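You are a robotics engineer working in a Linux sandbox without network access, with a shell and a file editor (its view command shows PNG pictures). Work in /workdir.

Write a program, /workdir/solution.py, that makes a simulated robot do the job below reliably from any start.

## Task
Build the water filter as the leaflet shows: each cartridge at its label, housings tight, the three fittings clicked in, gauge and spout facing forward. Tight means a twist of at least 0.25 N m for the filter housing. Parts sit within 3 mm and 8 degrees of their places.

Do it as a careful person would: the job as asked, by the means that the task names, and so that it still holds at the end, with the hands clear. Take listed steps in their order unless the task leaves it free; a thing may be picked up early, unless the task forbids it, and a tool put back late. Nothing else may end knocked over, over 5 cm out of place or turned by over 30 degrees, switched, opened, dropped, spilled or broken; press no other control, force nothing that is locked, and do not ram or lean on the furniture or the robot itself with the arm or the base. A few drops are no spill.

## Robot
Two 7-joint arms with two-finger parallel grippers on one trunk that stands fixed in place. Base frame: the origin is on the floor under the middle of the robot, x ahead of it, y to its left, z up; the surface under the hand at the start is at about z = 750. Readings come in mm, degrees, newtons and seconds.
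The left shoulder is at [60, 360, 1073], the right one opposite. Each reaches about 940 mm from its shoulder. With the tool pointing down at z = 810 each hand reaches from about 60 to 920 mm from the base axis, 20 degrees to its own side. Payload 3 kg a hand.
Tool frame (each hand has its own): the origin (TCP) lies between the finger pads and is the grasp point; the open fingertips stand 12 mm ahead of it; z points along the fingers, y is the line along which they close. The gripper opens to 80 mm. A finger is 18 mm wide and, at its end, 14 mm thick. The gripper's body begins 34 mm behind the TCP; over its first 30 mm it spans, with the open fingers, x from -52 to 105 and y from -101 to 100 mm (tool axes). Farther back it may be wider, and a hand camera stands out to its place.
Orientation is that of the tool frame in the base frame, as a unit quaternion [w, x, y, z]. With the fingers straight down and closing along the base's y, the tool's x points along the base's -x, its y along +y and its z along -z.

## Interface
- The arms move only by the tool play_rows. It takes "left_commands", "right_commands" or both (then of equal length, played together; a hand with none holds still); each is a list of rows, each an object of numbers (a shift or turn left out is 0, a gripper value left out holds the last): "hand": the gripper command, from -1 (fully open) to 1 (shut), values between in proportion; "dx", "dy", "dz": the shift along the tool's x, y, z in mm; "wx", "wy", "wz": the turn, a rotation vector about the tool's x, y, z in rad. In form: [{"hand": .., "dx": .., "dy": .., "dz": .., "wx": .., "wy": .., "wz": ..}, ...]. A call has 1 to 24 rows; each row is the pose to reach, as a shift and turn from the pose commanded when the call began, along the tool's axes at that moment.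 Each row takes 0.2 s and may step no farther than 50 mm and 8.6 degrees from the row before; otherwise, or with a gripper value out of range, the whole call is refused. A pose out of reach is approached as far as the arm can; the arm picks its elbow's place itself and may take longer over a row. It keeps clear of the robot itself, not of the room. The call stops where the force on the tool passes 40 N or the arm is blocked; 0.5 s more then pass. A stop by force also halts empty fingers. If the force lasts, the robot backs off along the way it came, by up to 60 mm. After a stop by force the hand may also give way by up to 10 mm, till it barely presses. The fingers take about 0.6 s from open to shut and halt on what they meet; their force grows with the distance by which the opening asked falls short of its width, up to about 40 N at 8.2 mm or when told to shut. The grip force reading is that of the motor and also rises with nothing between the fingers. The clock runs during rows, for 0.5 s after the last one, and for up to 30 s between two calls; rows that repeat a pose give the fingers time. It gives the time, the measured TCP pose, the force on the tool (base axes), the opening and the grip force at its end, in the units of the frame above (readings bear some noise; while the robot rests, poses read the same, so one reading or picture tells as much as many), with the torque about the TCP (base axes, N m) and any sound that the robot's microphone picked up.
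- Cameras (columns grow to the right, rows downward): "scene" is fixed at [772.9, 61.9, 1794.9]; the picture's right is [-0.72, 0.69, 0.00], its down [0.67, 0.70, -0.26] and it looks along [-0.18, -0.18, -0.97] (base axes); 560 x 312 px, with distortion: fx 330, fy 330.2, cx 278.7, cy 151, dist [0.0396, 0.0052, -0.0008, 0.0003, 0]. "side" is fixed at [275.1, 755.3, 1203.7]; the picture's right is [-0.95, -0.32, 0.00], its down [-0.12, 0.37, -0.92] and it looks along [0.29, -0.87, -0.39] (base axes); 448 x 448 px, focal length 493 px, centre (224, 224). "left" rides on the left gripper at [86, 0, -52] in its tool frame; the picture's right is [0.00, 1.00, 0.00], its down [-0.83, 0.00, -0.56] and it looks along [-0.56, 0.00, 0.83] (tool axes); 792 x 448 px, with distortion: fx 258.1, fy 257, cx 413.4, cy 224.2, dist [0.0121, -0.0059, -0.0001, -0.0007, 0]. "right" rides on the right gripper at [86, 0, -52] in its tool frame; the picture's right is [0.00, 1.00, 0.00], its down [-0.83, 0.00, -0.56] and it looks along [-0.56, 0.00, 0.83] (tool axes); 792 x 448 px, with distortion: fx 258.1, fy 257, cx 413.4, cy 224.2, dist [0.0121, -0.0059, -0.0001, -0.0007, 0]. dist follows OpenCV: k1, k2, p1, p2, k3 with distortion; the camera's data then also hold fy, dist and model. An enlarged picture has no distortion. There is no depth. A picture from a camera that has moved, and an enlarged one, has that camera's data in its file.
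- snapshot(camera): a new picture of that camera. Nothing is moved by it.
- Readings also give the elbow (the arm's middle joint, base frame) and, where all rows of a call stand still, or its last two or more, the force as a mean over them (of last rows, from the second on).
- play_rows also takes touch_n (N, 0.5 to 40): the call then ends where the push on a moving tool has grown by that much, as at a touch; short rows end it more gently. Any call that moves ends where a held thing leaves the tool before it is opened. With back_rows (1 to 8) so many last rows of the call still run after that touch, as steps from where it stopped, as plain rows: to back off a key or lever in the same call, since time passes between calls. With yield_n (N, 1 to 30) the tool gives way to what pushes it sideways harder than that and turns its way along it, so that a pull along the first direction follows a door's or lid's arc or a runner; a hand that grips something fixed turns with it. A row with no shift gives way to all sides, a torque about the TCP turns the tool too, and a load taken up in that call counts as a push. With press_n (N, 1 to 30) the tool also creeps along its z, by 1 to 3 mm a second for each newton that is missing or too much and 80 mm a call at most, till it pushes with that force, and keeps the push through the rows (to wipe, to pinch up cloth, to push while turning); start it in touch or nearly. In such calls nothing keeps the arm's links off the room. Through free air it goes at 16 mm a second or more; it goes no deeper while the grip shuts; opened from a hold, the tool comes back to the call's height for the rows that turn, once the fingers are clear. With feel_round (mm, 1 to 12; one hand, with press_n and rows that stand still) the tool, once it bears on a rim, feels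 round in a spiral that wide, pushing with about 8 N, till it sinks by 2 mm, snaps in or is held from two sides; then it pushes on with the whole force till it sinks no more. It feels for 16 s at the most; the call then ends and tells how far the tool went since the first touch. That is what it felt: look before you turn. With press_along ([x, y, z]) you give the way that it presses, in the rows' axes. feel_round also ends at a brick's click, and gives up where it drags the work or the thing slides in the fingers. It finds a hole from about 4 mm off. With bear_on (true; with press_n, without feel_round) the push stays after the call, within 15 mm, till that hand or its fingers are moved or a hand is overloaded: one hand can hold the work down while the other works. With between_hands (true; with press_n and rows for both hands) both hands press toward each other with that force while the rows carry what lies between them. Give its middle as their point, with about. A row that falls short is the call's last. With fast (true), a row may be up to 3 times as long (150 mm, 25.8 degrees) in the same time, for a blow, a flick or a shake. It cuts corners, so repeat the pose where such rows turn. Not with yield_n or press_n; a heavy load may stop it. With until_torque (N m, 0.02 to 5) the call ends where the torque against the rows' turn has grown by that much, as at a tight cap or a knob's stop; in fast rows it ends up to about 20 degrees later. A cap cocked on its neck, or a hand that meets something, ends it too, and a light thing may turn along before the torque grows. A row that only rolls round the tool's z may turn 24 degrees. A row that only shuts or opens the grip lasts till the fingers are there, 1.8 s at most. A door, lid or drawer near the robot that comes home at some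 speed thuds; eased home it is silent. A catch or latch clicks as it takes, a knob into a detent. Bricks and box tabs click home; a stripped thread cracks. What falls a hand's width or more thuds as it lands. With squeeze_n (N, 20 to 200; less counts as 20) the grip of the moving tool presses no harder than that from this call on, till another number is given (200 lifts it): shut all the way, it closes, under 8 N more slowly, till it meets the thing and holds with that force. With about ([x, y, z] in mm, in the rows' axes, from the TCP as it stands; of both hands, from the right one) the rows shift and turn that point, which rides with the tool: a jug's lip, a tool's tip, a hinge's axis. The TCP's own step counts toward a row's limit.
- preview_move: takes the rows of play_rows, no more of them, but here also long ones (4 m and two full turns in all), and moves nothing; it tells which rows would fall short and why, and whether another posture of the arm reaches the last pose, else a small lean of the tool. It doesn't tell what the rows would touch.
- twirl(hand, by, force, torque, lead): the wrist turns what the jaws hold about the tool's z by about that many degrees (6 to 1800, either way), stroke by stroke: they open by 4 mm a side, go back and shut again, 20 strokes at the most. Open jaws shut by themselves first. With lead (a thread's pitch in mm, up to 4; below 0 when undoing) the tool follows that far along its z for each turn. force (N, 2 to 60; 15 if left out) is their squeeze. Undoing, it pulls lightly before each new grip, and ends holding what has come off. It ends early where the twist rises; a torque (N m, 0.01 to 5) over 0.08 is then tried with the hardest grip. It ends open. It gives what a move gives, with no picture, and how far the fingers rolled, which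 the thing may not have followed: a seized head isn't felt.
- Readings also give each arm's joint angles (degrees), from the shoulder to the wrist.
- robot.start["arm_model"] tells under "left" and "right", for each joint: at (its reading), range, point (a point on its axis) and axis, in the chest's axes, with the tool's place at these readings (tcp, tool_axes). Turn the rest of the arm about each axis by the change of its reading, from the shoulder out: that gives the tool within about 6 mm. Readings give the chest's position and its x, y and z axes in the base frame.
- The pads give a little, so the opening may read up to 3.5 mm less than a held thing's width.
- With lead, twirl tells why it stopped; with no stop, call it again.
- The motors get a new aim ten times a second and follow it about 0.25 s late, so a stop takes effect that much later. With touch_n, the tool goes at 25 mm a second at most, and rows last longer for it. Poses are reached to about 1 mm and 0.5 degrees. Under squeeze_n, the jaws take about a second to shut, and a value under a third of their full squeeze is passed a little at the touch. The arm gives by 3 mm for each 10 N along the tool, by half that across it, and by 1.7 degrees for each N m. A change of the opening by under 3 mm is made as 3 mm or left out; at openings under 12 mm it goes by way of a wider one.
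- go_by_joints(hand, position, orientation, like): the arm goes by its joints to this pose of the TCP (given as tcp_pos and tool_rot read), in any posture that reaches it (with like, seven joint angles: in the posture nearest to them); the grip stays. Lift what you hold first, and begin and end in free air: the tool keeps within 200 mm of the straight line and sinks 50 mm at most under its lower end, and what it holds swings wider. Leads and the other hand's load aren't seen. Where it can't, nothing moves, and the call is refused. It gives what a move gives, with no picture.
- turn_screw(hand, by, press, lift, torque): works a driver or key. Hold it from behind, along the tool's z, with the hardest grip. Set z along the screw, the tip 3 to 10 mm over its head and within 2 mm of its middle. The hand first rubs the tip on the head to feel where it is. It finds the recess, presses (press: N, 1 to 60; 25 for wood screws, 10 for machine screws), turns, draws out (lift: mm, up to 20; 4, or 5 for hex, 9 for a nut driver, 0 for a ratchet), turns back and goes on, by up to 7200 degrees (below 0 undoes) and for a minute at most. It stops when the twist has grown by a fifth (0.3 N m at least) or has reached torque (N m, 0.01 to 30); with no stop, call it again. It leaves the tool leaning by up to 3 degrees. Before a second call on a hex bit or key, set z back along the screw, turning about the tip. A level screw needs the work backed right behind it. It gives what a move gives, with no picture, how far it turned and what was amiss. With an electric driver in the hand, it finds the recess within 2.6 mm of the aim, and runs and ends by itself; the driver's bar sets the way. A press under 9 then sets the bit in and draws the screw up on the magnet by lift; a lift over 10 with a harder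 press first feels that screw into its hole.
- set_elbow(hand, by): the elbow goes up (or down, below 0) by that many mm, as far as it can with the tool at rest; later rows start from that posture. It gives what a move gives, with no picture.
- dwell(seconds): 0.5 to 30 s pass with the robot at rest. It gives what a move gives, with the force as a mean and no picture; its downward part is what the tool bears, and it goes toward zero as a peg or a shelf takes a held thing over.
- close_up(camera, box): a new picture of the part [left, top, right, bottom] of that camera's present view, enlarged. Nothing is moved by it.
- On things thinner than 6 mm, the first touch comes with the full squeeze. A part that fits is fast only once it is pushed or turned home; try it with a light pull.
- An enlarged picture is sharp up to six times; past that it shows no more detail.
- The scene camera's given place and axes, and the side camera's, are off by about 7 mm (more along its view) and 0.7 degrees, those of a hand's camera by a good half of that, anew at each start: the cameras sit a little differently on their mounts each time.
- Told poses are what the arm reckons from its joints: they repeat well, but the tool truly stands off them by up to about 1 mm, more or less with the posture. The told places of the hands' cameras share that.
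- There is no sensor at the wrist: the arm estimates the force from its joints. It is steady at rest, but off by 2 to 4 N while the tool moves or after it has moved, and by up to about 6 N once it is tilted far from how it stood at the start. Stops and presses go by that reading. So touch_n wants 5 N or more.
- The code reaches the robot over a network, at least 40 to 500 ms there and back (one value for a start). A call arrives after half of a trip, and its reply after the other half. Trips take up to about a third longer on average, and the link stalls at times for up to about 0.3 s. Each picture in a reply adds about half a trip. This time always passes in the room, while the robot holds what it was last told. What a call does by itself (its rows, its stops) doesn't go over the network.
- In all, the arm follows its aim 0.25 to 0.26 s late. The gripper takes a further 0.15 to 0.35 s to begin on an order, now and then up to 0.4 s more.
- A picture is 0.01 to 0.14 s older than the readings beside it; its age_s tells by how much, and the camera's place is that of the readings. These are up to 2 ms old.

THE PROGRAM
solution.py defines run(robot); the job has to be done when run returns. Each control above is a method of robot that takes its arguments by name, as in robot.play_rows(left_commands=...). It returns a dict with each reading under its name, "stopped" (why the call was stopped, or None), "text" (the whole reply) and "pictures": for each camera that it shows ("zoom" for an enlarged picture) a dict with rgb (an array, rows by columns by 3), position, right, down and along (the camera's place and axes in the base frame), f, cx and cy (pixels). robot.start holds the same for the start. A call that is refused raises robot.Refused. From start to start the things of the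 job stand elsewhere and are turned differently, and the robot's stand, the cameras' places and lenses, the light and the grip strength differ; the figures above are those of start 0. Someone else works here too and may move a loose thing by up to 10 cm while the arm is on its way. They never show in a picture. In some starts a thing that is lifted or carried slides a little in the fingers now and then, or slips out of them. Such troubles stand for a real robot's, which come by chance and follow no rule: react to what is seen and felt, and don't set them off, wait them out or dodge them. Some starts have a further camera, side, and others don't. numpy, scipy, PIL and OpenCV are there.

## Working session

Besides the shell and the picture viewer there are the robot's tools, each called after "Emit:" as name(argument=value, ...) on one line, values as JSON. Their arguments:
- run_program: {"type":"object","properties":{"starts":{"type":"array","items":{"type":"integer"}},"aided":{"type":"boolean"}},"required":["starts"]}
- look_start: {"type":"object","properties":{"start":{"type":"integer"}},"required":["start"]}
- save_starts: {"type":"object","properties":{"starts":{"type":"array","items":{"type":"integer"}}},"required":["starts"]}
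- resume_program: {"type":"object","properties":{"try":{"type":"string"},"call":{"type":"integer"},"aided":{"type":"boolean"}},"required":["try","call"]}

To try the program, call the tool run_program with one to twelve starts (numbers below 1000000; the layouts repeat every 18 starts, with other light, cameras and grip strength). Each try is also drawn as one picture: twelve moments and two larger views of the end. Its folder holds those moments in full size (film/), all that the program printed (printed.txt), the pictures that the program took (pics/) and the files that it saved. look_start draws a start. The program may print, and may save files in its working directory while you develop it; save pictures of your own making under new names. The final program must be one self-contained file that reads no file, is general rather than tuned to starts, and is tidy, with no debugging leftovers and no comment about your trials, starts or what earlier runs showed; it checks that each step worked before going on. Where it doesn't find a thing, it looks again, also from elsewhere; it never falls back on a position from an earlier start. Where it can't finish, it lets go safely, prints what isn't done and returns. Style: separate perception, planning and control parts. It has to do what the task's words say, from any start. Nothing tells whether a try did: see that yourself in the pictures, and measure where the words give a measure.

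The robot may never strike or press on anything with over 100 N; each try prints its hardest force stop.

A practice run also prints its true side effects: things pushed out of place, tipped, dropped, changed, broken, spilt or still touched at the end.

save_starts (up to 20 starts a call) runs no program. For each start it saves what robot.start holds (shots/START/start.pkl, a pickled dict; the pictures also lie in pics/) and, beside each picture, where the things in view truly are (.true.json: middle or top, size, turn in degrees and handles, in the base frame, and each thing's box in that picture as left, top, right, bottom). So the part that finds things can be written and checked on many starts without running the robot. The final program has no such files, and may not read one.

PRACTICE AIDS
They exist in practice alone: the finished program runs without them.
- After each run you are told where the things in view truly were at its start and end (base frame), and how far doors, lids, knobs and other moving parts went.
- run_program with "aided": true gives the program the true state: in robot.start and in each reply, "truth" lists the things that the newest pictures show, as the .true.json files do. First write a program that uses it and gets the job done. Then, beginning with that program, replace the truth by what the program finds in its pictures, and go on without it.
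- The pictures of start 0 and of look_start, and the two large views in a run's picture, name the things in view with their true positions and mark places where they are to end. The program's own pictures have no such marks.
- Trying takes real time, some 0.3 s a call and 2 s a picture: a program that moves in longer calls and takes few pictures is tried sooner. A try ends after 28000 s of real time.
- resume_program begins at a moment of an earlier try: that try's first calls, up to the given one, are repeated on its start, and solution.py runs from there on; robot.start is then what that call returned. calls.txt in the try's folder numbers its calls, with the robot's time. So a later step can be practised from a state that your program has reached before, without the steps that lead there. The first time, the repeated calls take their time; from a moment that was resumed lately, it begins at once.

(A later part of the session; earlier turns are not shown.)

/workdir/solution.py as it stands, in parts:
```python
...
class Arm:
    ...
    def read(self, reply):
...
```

```bash
cd /workdir && cat src/32_find.py
```

```text
def find_board(views):
    poses = [shift(700, 0, TABLE_HEIGHT + BOARD_THICKNESS) @ turn(Z, yaw) for yaw in range(-30, 31, 3)]
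    return refit_board(views, scan(BOARD, poses, patch(270, 9), views, 7, stride=2)[0].pose)


def refit_board(views, rough):
    rough = scan(BOARD, [rough @ turn(Z, yaw) for yaw in range(-4, 5)], patch(21, 3), views, 3)[0].pose
    pose = refine(BOARD, rough, views, leeway((20, 20, 0.5), (0.1, 0.1, 3)), 0 * Z, (4, 3, 2, 1.5, 1)).pose
    pose = at_height(level(pose), TABLE_HEIGHT + BOARD_THICKNESS)
    return Match(pose, support(BOARD, pose, views, 5)[0])


def find_base(views, board):
    poses = [board @ shift(40, 0, BASE_HEIGHT) @ turn(Z, yaw) for yaw in range(-45, 46, 3)]
    rough = scan(ROUGH_BASE, poses, patch(140, 5), views, 4, stride=3)[0].pose
    pose = refine(ROUGH_BASE, rough, views, leeway((10, 10, 1), (0.1, 0.1, 3)), 0 * Z, (3, 2, 1.5)).pose
    pose = at_height(level(pose), rough[2, 3])
    return Match(pose, support(ROUGH_BASE, pose, views, 2.5)[0])


def read_labels(views, base):
    """The cartridge that each seat's label asks for."""
    tones = []
    for label in LABELS:
        spots = [view.project(carry(base, label + patch(3, 3)))[0] for view in views]
        tones.append(np.median([view.tone(spot[None], 1)[0].mean(0)
                                for view, spot in zip(views, spots) if view.shows(spot).all()], 0))
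    green = max(range(3), key=lambda seat: tones[seat] @ GREEN)
    black = max({0, 1, 2} - {green}, key=lambda seat: tones[seat] @ DARK)
    return [MINERAL if seat == green else CARBON if seat == black else SEDIMENT for seat in range(3)]


@dataclass
class Bench:
    """Where the board and the base lie."""
    board: np.ndarray
    base: np.ndarray

    def surface(self, points):
        """The height of the top that lies under each point."""
        def over(frame, half):
            return (np.abs(carry(inverse(frame), points)[..., :2]) < half).all(-1)

        return (TABLE_HEIGHT + BOARD_THICKNESS * over(self.board, (170, 350))
                + BASE_HEIGHT * over(self.base @ shift(-15, 0, 0), (58, 160)))

    def solids(self, parts):
        return ([solid.at(self.board) for solid in FURNITURE] + [solid.at(self.base) for solid in BASE_SOLIDS]
                + [solid for part in parts for solid in part.solids])

    def blockers(self, parts):
        """The round things that may hide a part."""
        return ([solid.at(self.base) for solid in BASE.solids]
                + [Rod(spot, spot + 14 * Z, 11).at(self.board) for spot in HOLDERS.values()]
                + [solid for part in parts if not part.kind.shape.clear for solid in part.solids])

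    def has_room_for(self, part):
        """Whether a part would lie over the table, and in front of the leaflet, whose pictures look like parts."""
        _, aside, ahead = carry(inverse(self.board @ LEAFLET), part.outline).T
        return (ahead[np.abs(aside) < 212] > -8).all() and part.outline[:, 2].min() > TABLE_HEIGHT - 6

    def resting(self, kind, rest, point, yaw):
        """The pose of a part in this rest, with its middle over the point."""
        over = point - carry(turn(Z, yaw) @ rest, kind.middle)
        return shift(over[0], over[1], self.surface(point)) @ turn(Z, yaw) @ rest

    def levelled(self, kind, pose):
        """The resting pose that comes nearest to a pose."""
        options = []
        for rest in kind.rests:
            axis = 2 if abs(rest[2, 2]) < 0.5 else 0
            yaw = heading(pose[:3, axis]) - heading(rest[:3, axis])
            options.append(self.resting(kind, rest, carry(pose, kind.middle), yaw))
        return min(options, key=lambda other: apart(kind, pose, other))


def apart(kind, a, b):
    """How far two poses of a part differ, in mm."""
    marks = kind.middle + kind.size / 2 * np.array([Z, -Z] if kind.round else [Z, -Z, X])
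    return norm(carry(a, marks) - carry(b, marks), axis=1).max()


def colour_merit(kind, views, bench, points):
    """How much each of a level grid of points outdoes its surroundings in the part's colour."""
    total, weight = np.zeros((2, *points.shape[:2]))
    for view in views:
        pixels, scale = view.project(points)
        sight = points - view.eye
        behind = carry(inverse(bench.board), view.eye + sight * (TABLE_HEIGHT - view.eye[2]) / sight[..., 2:])
        shown = view.shows(pixels) & (behind[..., 0] > TABLE_FRONT) & (behind[..., 1] < TABLE_LEFT)
        if not shown.any():
            continue
        colour = view.tone(pixels, 1.5) @ kind.key
        colour = np.where(shown, colour - np.median(colour[shown]), 0)
        colour -= cv2.medianBlur(np.clip(128 + 16 * colour, 0, 255).astype(np.uint8), 41) / 16 - 8
        if kind is RINGS:
            hoop = (np.abs(norm(patch(32, 4), axis=1) - 26) < 3).reshape(17, 17)
            colour = cv2.filter2D(colour, -1, hoop / hoop.sum())
        total += shown * scale * np.tanh(0.6 * colour)
        weight += shown * scale
    return cv2.GaussianBlur(total / (weight + 0.2), (0, 0), 3 if kind.size > 70 else 1)


def colour_peaks(kind, views, bench, heights):
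    """The places at these heights over the tops that have the part's colour, the best first."""
    xs, ys = np.arange(TABLE_FRONT, 331, 4), np.arange(-560, TABLE_LEFT, 4)
    ground = carry(bench.board, lattice(xs, ys, [0])).reshape(len(xs), len(ys), 3)
    ground[..., 2] = bench.surface(ground)
    points = np.array([ground + height * Z for height in heights])
    merit = np.array([colour_merit(kind, views, bench, layer) for layer in points])
    merit[:, np.outer(xs > 190, ys < -20)] = 0  # the leaflet pictures the same parts
    if kind.count == 1:  # a single part makes a summit, while several may make a ridge
        merit[merit < cv2.dilate(merit.max(0), np.ones((9, 9)))] /= 2
    peaks = []
    while len(peaks) < 3 * kind.count + 4 and merit.max() > 0.05:
        peaks.append(points[np.unravel_index(merit.argmax(), merit.shape)])
        merit[:, norm((ground - peaks[-1])[..., :2], axis=-1) < 30] = 0
    return peaks


def nearest(views, point):
    return sorted(views, key=lambda view: norm(view.eye - point))[:3]


def guesses(kind, rest, spot, bench, views, blockers):
    """The likeliest poses of a part in one rest with its coloured spot near this one."""
    step = 10 if kind.size > 70 else 15
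    yaws = [0] if kind.round and rest[2, 2] ** 2 > 0.5 else range(0, 180 if kind in CARTRIDGES else 360, step)
    poses = [bench.resting(kind, rest, spot + carry(turn(Z, yaw) @ rest, kind.middle)
                           - carry(turn(Z, yaw) @ rest, kind.spot), yaw) for yaw in yaws]
    offsets = patch(60, 5) if kind.shape.chrome else patch(20, 4) if kind.size > 70 else patch(9, 3)
    return scan(kind.shape, poses, offsets, nearest(views, spot), 3.5 if kind.size > 70 else 2.2, blockers, 2)[:2]


def propped(kind, pose, views, blockers):
    """The likeliest pose, near a level one, of a part that leans on something."""
    for angles, reach, step in (((15, 30, 45), 16, 4), ((8,), 4, 2)):
        middle, ticks = carry(pose, kind.middle), spaced(-reach, reach, step)
        turns = [SAME, turn(Z, 10), turn(Z, -10)] + [turn(axis, angle) for axis in circle(8) for angle in angles]
        best = scan(kind.shape, [around(middle, tipped) @ pose for tipped in turns],
                    lattice(ticks, ticks, ticks + reach / 4), nearest(views, middle), 0.8 * step, blockers, 2)[0]
        pose = best.pose
    return best


def rough_poses(kind, views, bench, blockers, thorough):
    """Poses worth a fit, the best first; a thorough search also covers how a dropped part may lie."""
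    rough = []
    for rest in kind.rests:
        spots = []
        if in_holder(kind, rest):
            for holder in HOLDERS.values():
                poses = [bench.board @ shift(holder) @ turn(Z, yaw) @ rest for yaw in range(0, 360, 10)]
                rough += scan(kind.shape, poses, patch(3, 1), views, 1.6, blockers)[:2]
        elif not kind.shape.chrome:
            spots = colour_peaks(kind, views, bench, carry(rest, kind.spot)[2] + np.array([0, 20][:1 + thorough]))
        elif thorough:  # chrome has no colour of its own
            spots = carry(bench.board, lattice((-130, -10, 120), spaced(-360, 360, 120), [0]))
        for spot in spots:
            rough += guesses(kind, rest, spot, bench, views, blockers)
    rough = distinct(kind, rough, 12 + 5 * kind.count if thorough else 3 + 5 * kind.count)
    if thorough:
        return distinct(kind, [propped(kind, pose, views, blockers) for pose in rough], 3 + 3 * kind.count)
    return rough


def distinct(kind, matches, count):
    poses = []
    for match in sorted(matches, key=lambda match: -match.score):
        if len(poses) < count and all(apart(kind, match.pose, other) > 7 for other in poses):
            poses.append(match.pose)
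    return poses


def collar_first(pose, views):
    """A housing's pose, turned end for end if its far end is the bluer one."""
    hoop, lead = circle(36), 0
    for view in views:
        near = hoop[dot(hoop, unit(carry(inverse(pose), view.eye) * (1, 1, 0))) > 0.3]
        bands = view.project(carry(pose, [27.5 * near + z * Z for z in (2, 6, 10, 93, 89, 85)]))[0]
        if view.shows(bands).mean() > 0.8:
            blueness = np.median(view.tone(bands, 1) @ PALE_BLUE, axis=1)
            side_on = norm(unit(carry(inverse(pose), view.eye) - HOUSINGS.middle)[:2])
            lead += (blueness[:3].max() - blueness[3:].max()) * side_on ** 4
    return pose if lead >= 0 else pose @ around(HOUSINGS.middle, turn(X, 180))


def fit_part(kind, pose, views, firmness, reaches, blockers, trust=0):
    """Fit a part to the pictures, minding the poses that have nearly the same outline."""
    def fitted(start):
        return refine(kind.shape, start, views, firmness, kind.middle, reaches, blockers)

    best = fitted(pose)
    if kind is HOUSINGS and abs(pose[2, 2]) < 0.5:
        return fitted(collar_first(best.pose, views))
    if kind is GAUGE and (reverse := fitted(pose @ turn(Z, 180))).score > best.score + trust:
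        return reverse
    return best


def overlap(a, b):
    """Whether two parts would fill the same room."""
    if not (a.solids and b.solids):
        return norm(a.middle - b.middle) < 30
    cores = np.vstack([np.linspace(rod.start, rod.end, 7)[1:-1] for rod in a.solids])
    radii = np.repeat([rod.radius for rod in a.solids], 5)
    return any((rod.distance(cores) < np.minimum(0.5 * radii, 5)).any() for rod in b.solids)


def find_parts(kind, views, bench, known, hints=(), doubted=(), thorough=False):
    """All likely parts of a kind that are not among the known ones, the best first."""
    blockers, found = bench.blockers(known), []
    firmness = leeway(8, 10) if thorough else leeway((8, 8, 1), (1, 1, 10))
    for start in [*rough_poses(kind, views, bench, blockers, thorough), *hints]:
        close = nearest(views, place(start))
        pose = fit_part(kind, start, close, firmness, (4, 3, 2, 1.5, 1), blockers).pose
        score = support(kind.shape, pose, close, 1.5, blockers=blockers)[0]
        rested = bench.levelled(kind, pose)
        if apart(kind, pose, rested) < 4:
            pose = rested
        elif thorough:  # so free a fit finds more edges by chance
            score -= 0.07
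        doubt = 0.2 * any(other.kind is kind and apart(kind, pose, other.pose) < 10 for other in doubted)
        found.append(Part(kind, pose, score - doubt))
    parts = []
    for part in sorted(found, key=lambda part: -part.score):
        crowded = any(overlap(part, other) or overlap(other, part) for other in known + parts)
        if part.score > kind.shape.likely and bench.has_room_for(part) and not crowded:
            parts.append(part)
    return parts


def look_closely(part, views, bench, blockers):
    """The pose of a loose part that lies within some mm of where it is believed to be."""
    kind, rested = part.kind, bench.levelled(part.kind, part.pose)
    yaws = [0] if kind.round and part.upright else range(-12, 13, 3)
    poses = [around(carry(rested, kind.middle), turn(Z, yaw)) @ rested for yaw in yaws]
    rough = scan(kind.shape, poses, patch(10, 2), views, 1.6, blockers)[0].pose
    best = fit_part(kind, rough, views, leeway((5, 5, 0.15), (0.3, 0.3, 8)), (2, 1.5, 1, 0.7, 0.5), blockers, 0.05)
    for start in (best.pose, scan(kind.shape, [part.pose], patch(10, 2), views, 1.6, blockers)[0].pose):
        askew = refine(kind.shape, start, views, leeway((5, 5, 1), 6), kind.middle,
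                       (3, 2, 1.5, 1, 0.7, 0.5), blockers)
        if askew.score > best.score + 0.07:
            best = askew
    return Part(kind, *best)


def assembly(goals):
    """The base with the parts that are built in; rings may lie off centre and are left out."""
    shape = Shape().add(BASE, SAME)
    for goal in goals:
        if goal.state == DONE and goal.kind not in (RINGS, SPOUT):
            shape.add(goal.kind.shape, goal.pose(SAME, goal.home))
    return shape


def locate(shape, pose, pivot, view, blockers, yaw_leeway):
    """The pose of a thing that stands level within a centimetre of where it is believed to be."""
    rough = scan(shape, [pose], patch(10.5, 1.5), [view], 1.2, blockers)[0].pose
    return refine(shape, rough, [view], leeway((3, 3, 0.15), (0.05, 0.05, yaw_leeway)), pivot,
                  (1.5, 1, 0.7, 0.5, 0.4), blockers)


def likeliest(shape, fits, view, blockers=()):
    """The fit that the most edges bear out; the first is the expected one and gets a head start."""
    counts = [view.shows(view.project(shape.edges(fit.pose, view.eye, [*blockers, *view.blockers]).points)[0]).sum()
              for fit in fits]
    merits = [fit.score * count / max(*counts, 1) for fit, count in zip(fits, counts)]
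    merits[0] += 0.05
    return fits[np.argmax(merits)]


def look_at_held(kind, hold, first_tool, view):
    """A held part's pose in the tool frame.

    The camera lies in the plane in which a part can move between the pads, and tells little about
    that.  So a stiff part counts as unmoved, unless it has plainly slid down since it was picked up.
    """
    tool, limp = view.tool, kind is RINGS
    downs = unit(-np.array([first_tool[2, :3], tool[2, :3]]) * (1, 0, 1))
    slides = lattice(spaced(0, 12, 1.5), spaced(-6, 15, 1.5)) @ downs @ tool[:3, :3].T
    swings = [tool @ turn(Y, angle) @ hold for angle in ((0, -8, 8, -16, 16) if limp else (0,))]
    firmness = leeway((1, 0.25, 1), (0.6, 2, 1), tool) if limp else leeway(0.4, 0.3)
    starts = [tool @ hold] + [rough.pose for rough in scan(kind.shape, swings, slides, [view], 1.3)[:3]]
    best = likeliest(kind.shape, [refine(kind.shape, start, [view], firmness, place(inverse(hold)),
                                         (1.5, 1, 0.7, 0.5, 0.4)) for start in starts], view)
    moved = limp or apart(kind, best.pose, tool @ hold) > 4
    return Match(inverse(tool) @ best.pose if moved else hold, best.score)


def look_at_facing(kind, pose, view, blockers):
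    """The pose of a fitting that stands in its port, but may have turned in the fingers."""
    fits = []
    for yaws in ([0], range(-24, 25, 2)):
        turns = [pose @ turn(Z, yaw) for yaw in yaws]
        rough = scan(kind.shape, turns, np.outer(spaced(-4, 4, 2), Z), [view], 1, blockers)[0].pose
        fits.append(refine(kind.shape, rough, [view], leeway((0.3, 0.3, 2), (0.3, 0.3, 5)), 0 * Z,
                           (1, 0.7, 0.5, 0.4), blockers))
    return max(fits, key=lambda fit: fit.score + 0.1 * (fit is fits[0]))


def look_at_seated(kind, home, view, blockers):
    """The pose of a part that should be at home, but may have stuck higher up or askew."""
    leans = [SAME] + [turn(axis, 10) for axis in circle(8)]
    rough = scan(kind.shape, [home @ lean for lean in leans], np.outer(spaced(0, 18, 1.5), Z), [view], 1.3, blockers)
    fits = [refine(kind.shape, start, [view], leeway((1.5, 1.5, 1), 3), kind.middle, (2, 1.5, 1, 0.7, 0.5), blockers)
            for start in (home, rough[0].pose)]
    return likeliest(kind.shape, fits, view, blockers)


@dataclass
class World:
    """What is believed about the bench, the goals and the loose parts."""
    bench: Bench
    steps: list
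    loose: list = field(default_factory=list)
    doubted: list = field(default_factory=list)  # parts that a closer look did not bear out

    @property
    def goals(self):
        return [goal for step in self.steps for goal in step]

    def due(self):
        """The unfinished goals of the first step that has any."""
        unfinished = ([goal for goal in step if goal.state != DONE] for step in self.steps)
        return next(filter(None, unfinished), [])

    def parts(self, but=None):
        """All parts that are not in a hand, but for one part or that of one goal."""
        return ([part for part in self.loose if part is not but]
                + [goal.part(self.bench.base) for goal in self.goals if goal.state != OPEN and goal is not but])

    def blockers(self, but=None):
        return self.bench.blockers(self.parts(but))

    def in_the_way(self, goal):
        """The loose parts that lie over a goal's seat."""
        seat = carry(self.bench.base, goal.spot)
        return [part for part in self.loose
                if norm((part.outline - seat)[:, :2], axis=1).min() < (15 if goal.kind.stem else 26)]

    def take_stock(self, views):
        """Find the board, the base and every loose part anew."""
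        bench, before = self.bench, self.loose
        board, base = refit_board(views, bench.board), find_base(views, bench.board)
        if board.score > BOARD.likely:
            bench.board = board.pose
        if base.score > BASE.likely and any(np.greater(gap(base.pose, bench.base), (4, 1.5))):
            bench.base = base.pose
        self.loose = []
        for kind in KINDS:
            wanted = sum(goal.kind is kind and goal.state == OPEN for goal in self.goals)
            hints = [part.pose for part in before if part.kind is kind]
            hints += [goal.pose(bench.base, height) for goal in self.due() if goal.kind is kind and goal.state == OPEN
                      for height in {goal.home, goal.landing, goal.entry}]
            parts = find_parts(kind, views, bench, self.parts(), hints, self.doubted)[:wanted] if wanted else []
            plain = sum(part.score > kind.shape.likely + 0.2 for part in parts)
            if plain < wanted and any(goal.kind is kind for goal in self.due()):
                hints += [part.pose for part in parts]
                parts = find_parts(kind, views, bench, self.parts(), hints, self.doubted, True)[:wanted]
            self.loose += parts
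        # A ring that lies squarely over its boss only needs pressing down.
        for goal, part in itertools.product(self.steps[0], list(self.loose)):
            squarely = part.pose[2, 2] > 0.99 and norm((goal.part(bench.base).middle - part.middle)[:2]) < 4
            if goal.state == OPEN and part.kind is RINGS and squarely:
                goal.state = PLACED
                self.loose.remove(part)
```

```bash
cd /workdir && python dev/build.py final && wc solution.py && sed -n 1,60p solution.py && grep -n -i "open(\|truth\|start0\|trial\|debug\|pickle" solution.py; python -c "import ast;ast.parse(open('solution.py').read())"; cp solution.py old/final_v33.py
```

```text
 2005 11989 98270 solution.py
"""Build the water filter of the leaflet with the two-armed robot.

Lengths are mm and angles degrees; a pose is a 4 x 4 matrix.  The file has six parts:
geometry, the kit (shapes and grasps), perception, planning, control and the job.
"""
import contextlib
import functools
import itertools
import math
import re
from collections import Counter, namedtuple
from dataclasses import dataclass, field

import cv2
import numpy as np
from scipy.interpolate import CubicSpline
from scipy.spatial.transform import Rotation

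cv2.setNumThreads(1)

# ======================================================================================
# Geometry
# ======================================================================================

X, Y, Z = np.eye(3)
SAME = np.eye(4)
norm, inverse = np.linalg.norm, np.linalg.inv


def unit(v):
    return v / np.maximum(norm(v, axis=-1, keepdims=True), 1e-9)


def shift(x, y=None, z=None):
    pose = np.eye(4)
    pose[:3, 3] = x if y is None else (x, y, z)
    return pose


def turn(axis, degrees):
    pose = np.eye(4)
    pose[:3, :3] = cv2.Rodrigues(np.asarray(axis, float) * math.radians(degrees))[0]
    return pose


def around(point, rotation):
    return shift(point) @ rotation @ shift(-np.asarray(point, float))


def carry(pose, points):
    return np.asarray(points, float) @ pose[:3, :3].T + pose[:3, 3]


def place(pose):
    return pose[..., :3, 3]


def rotation_vector(pose):
    return Rotation.from_matrix(pose[:3, :3]).as_rotvec()
```

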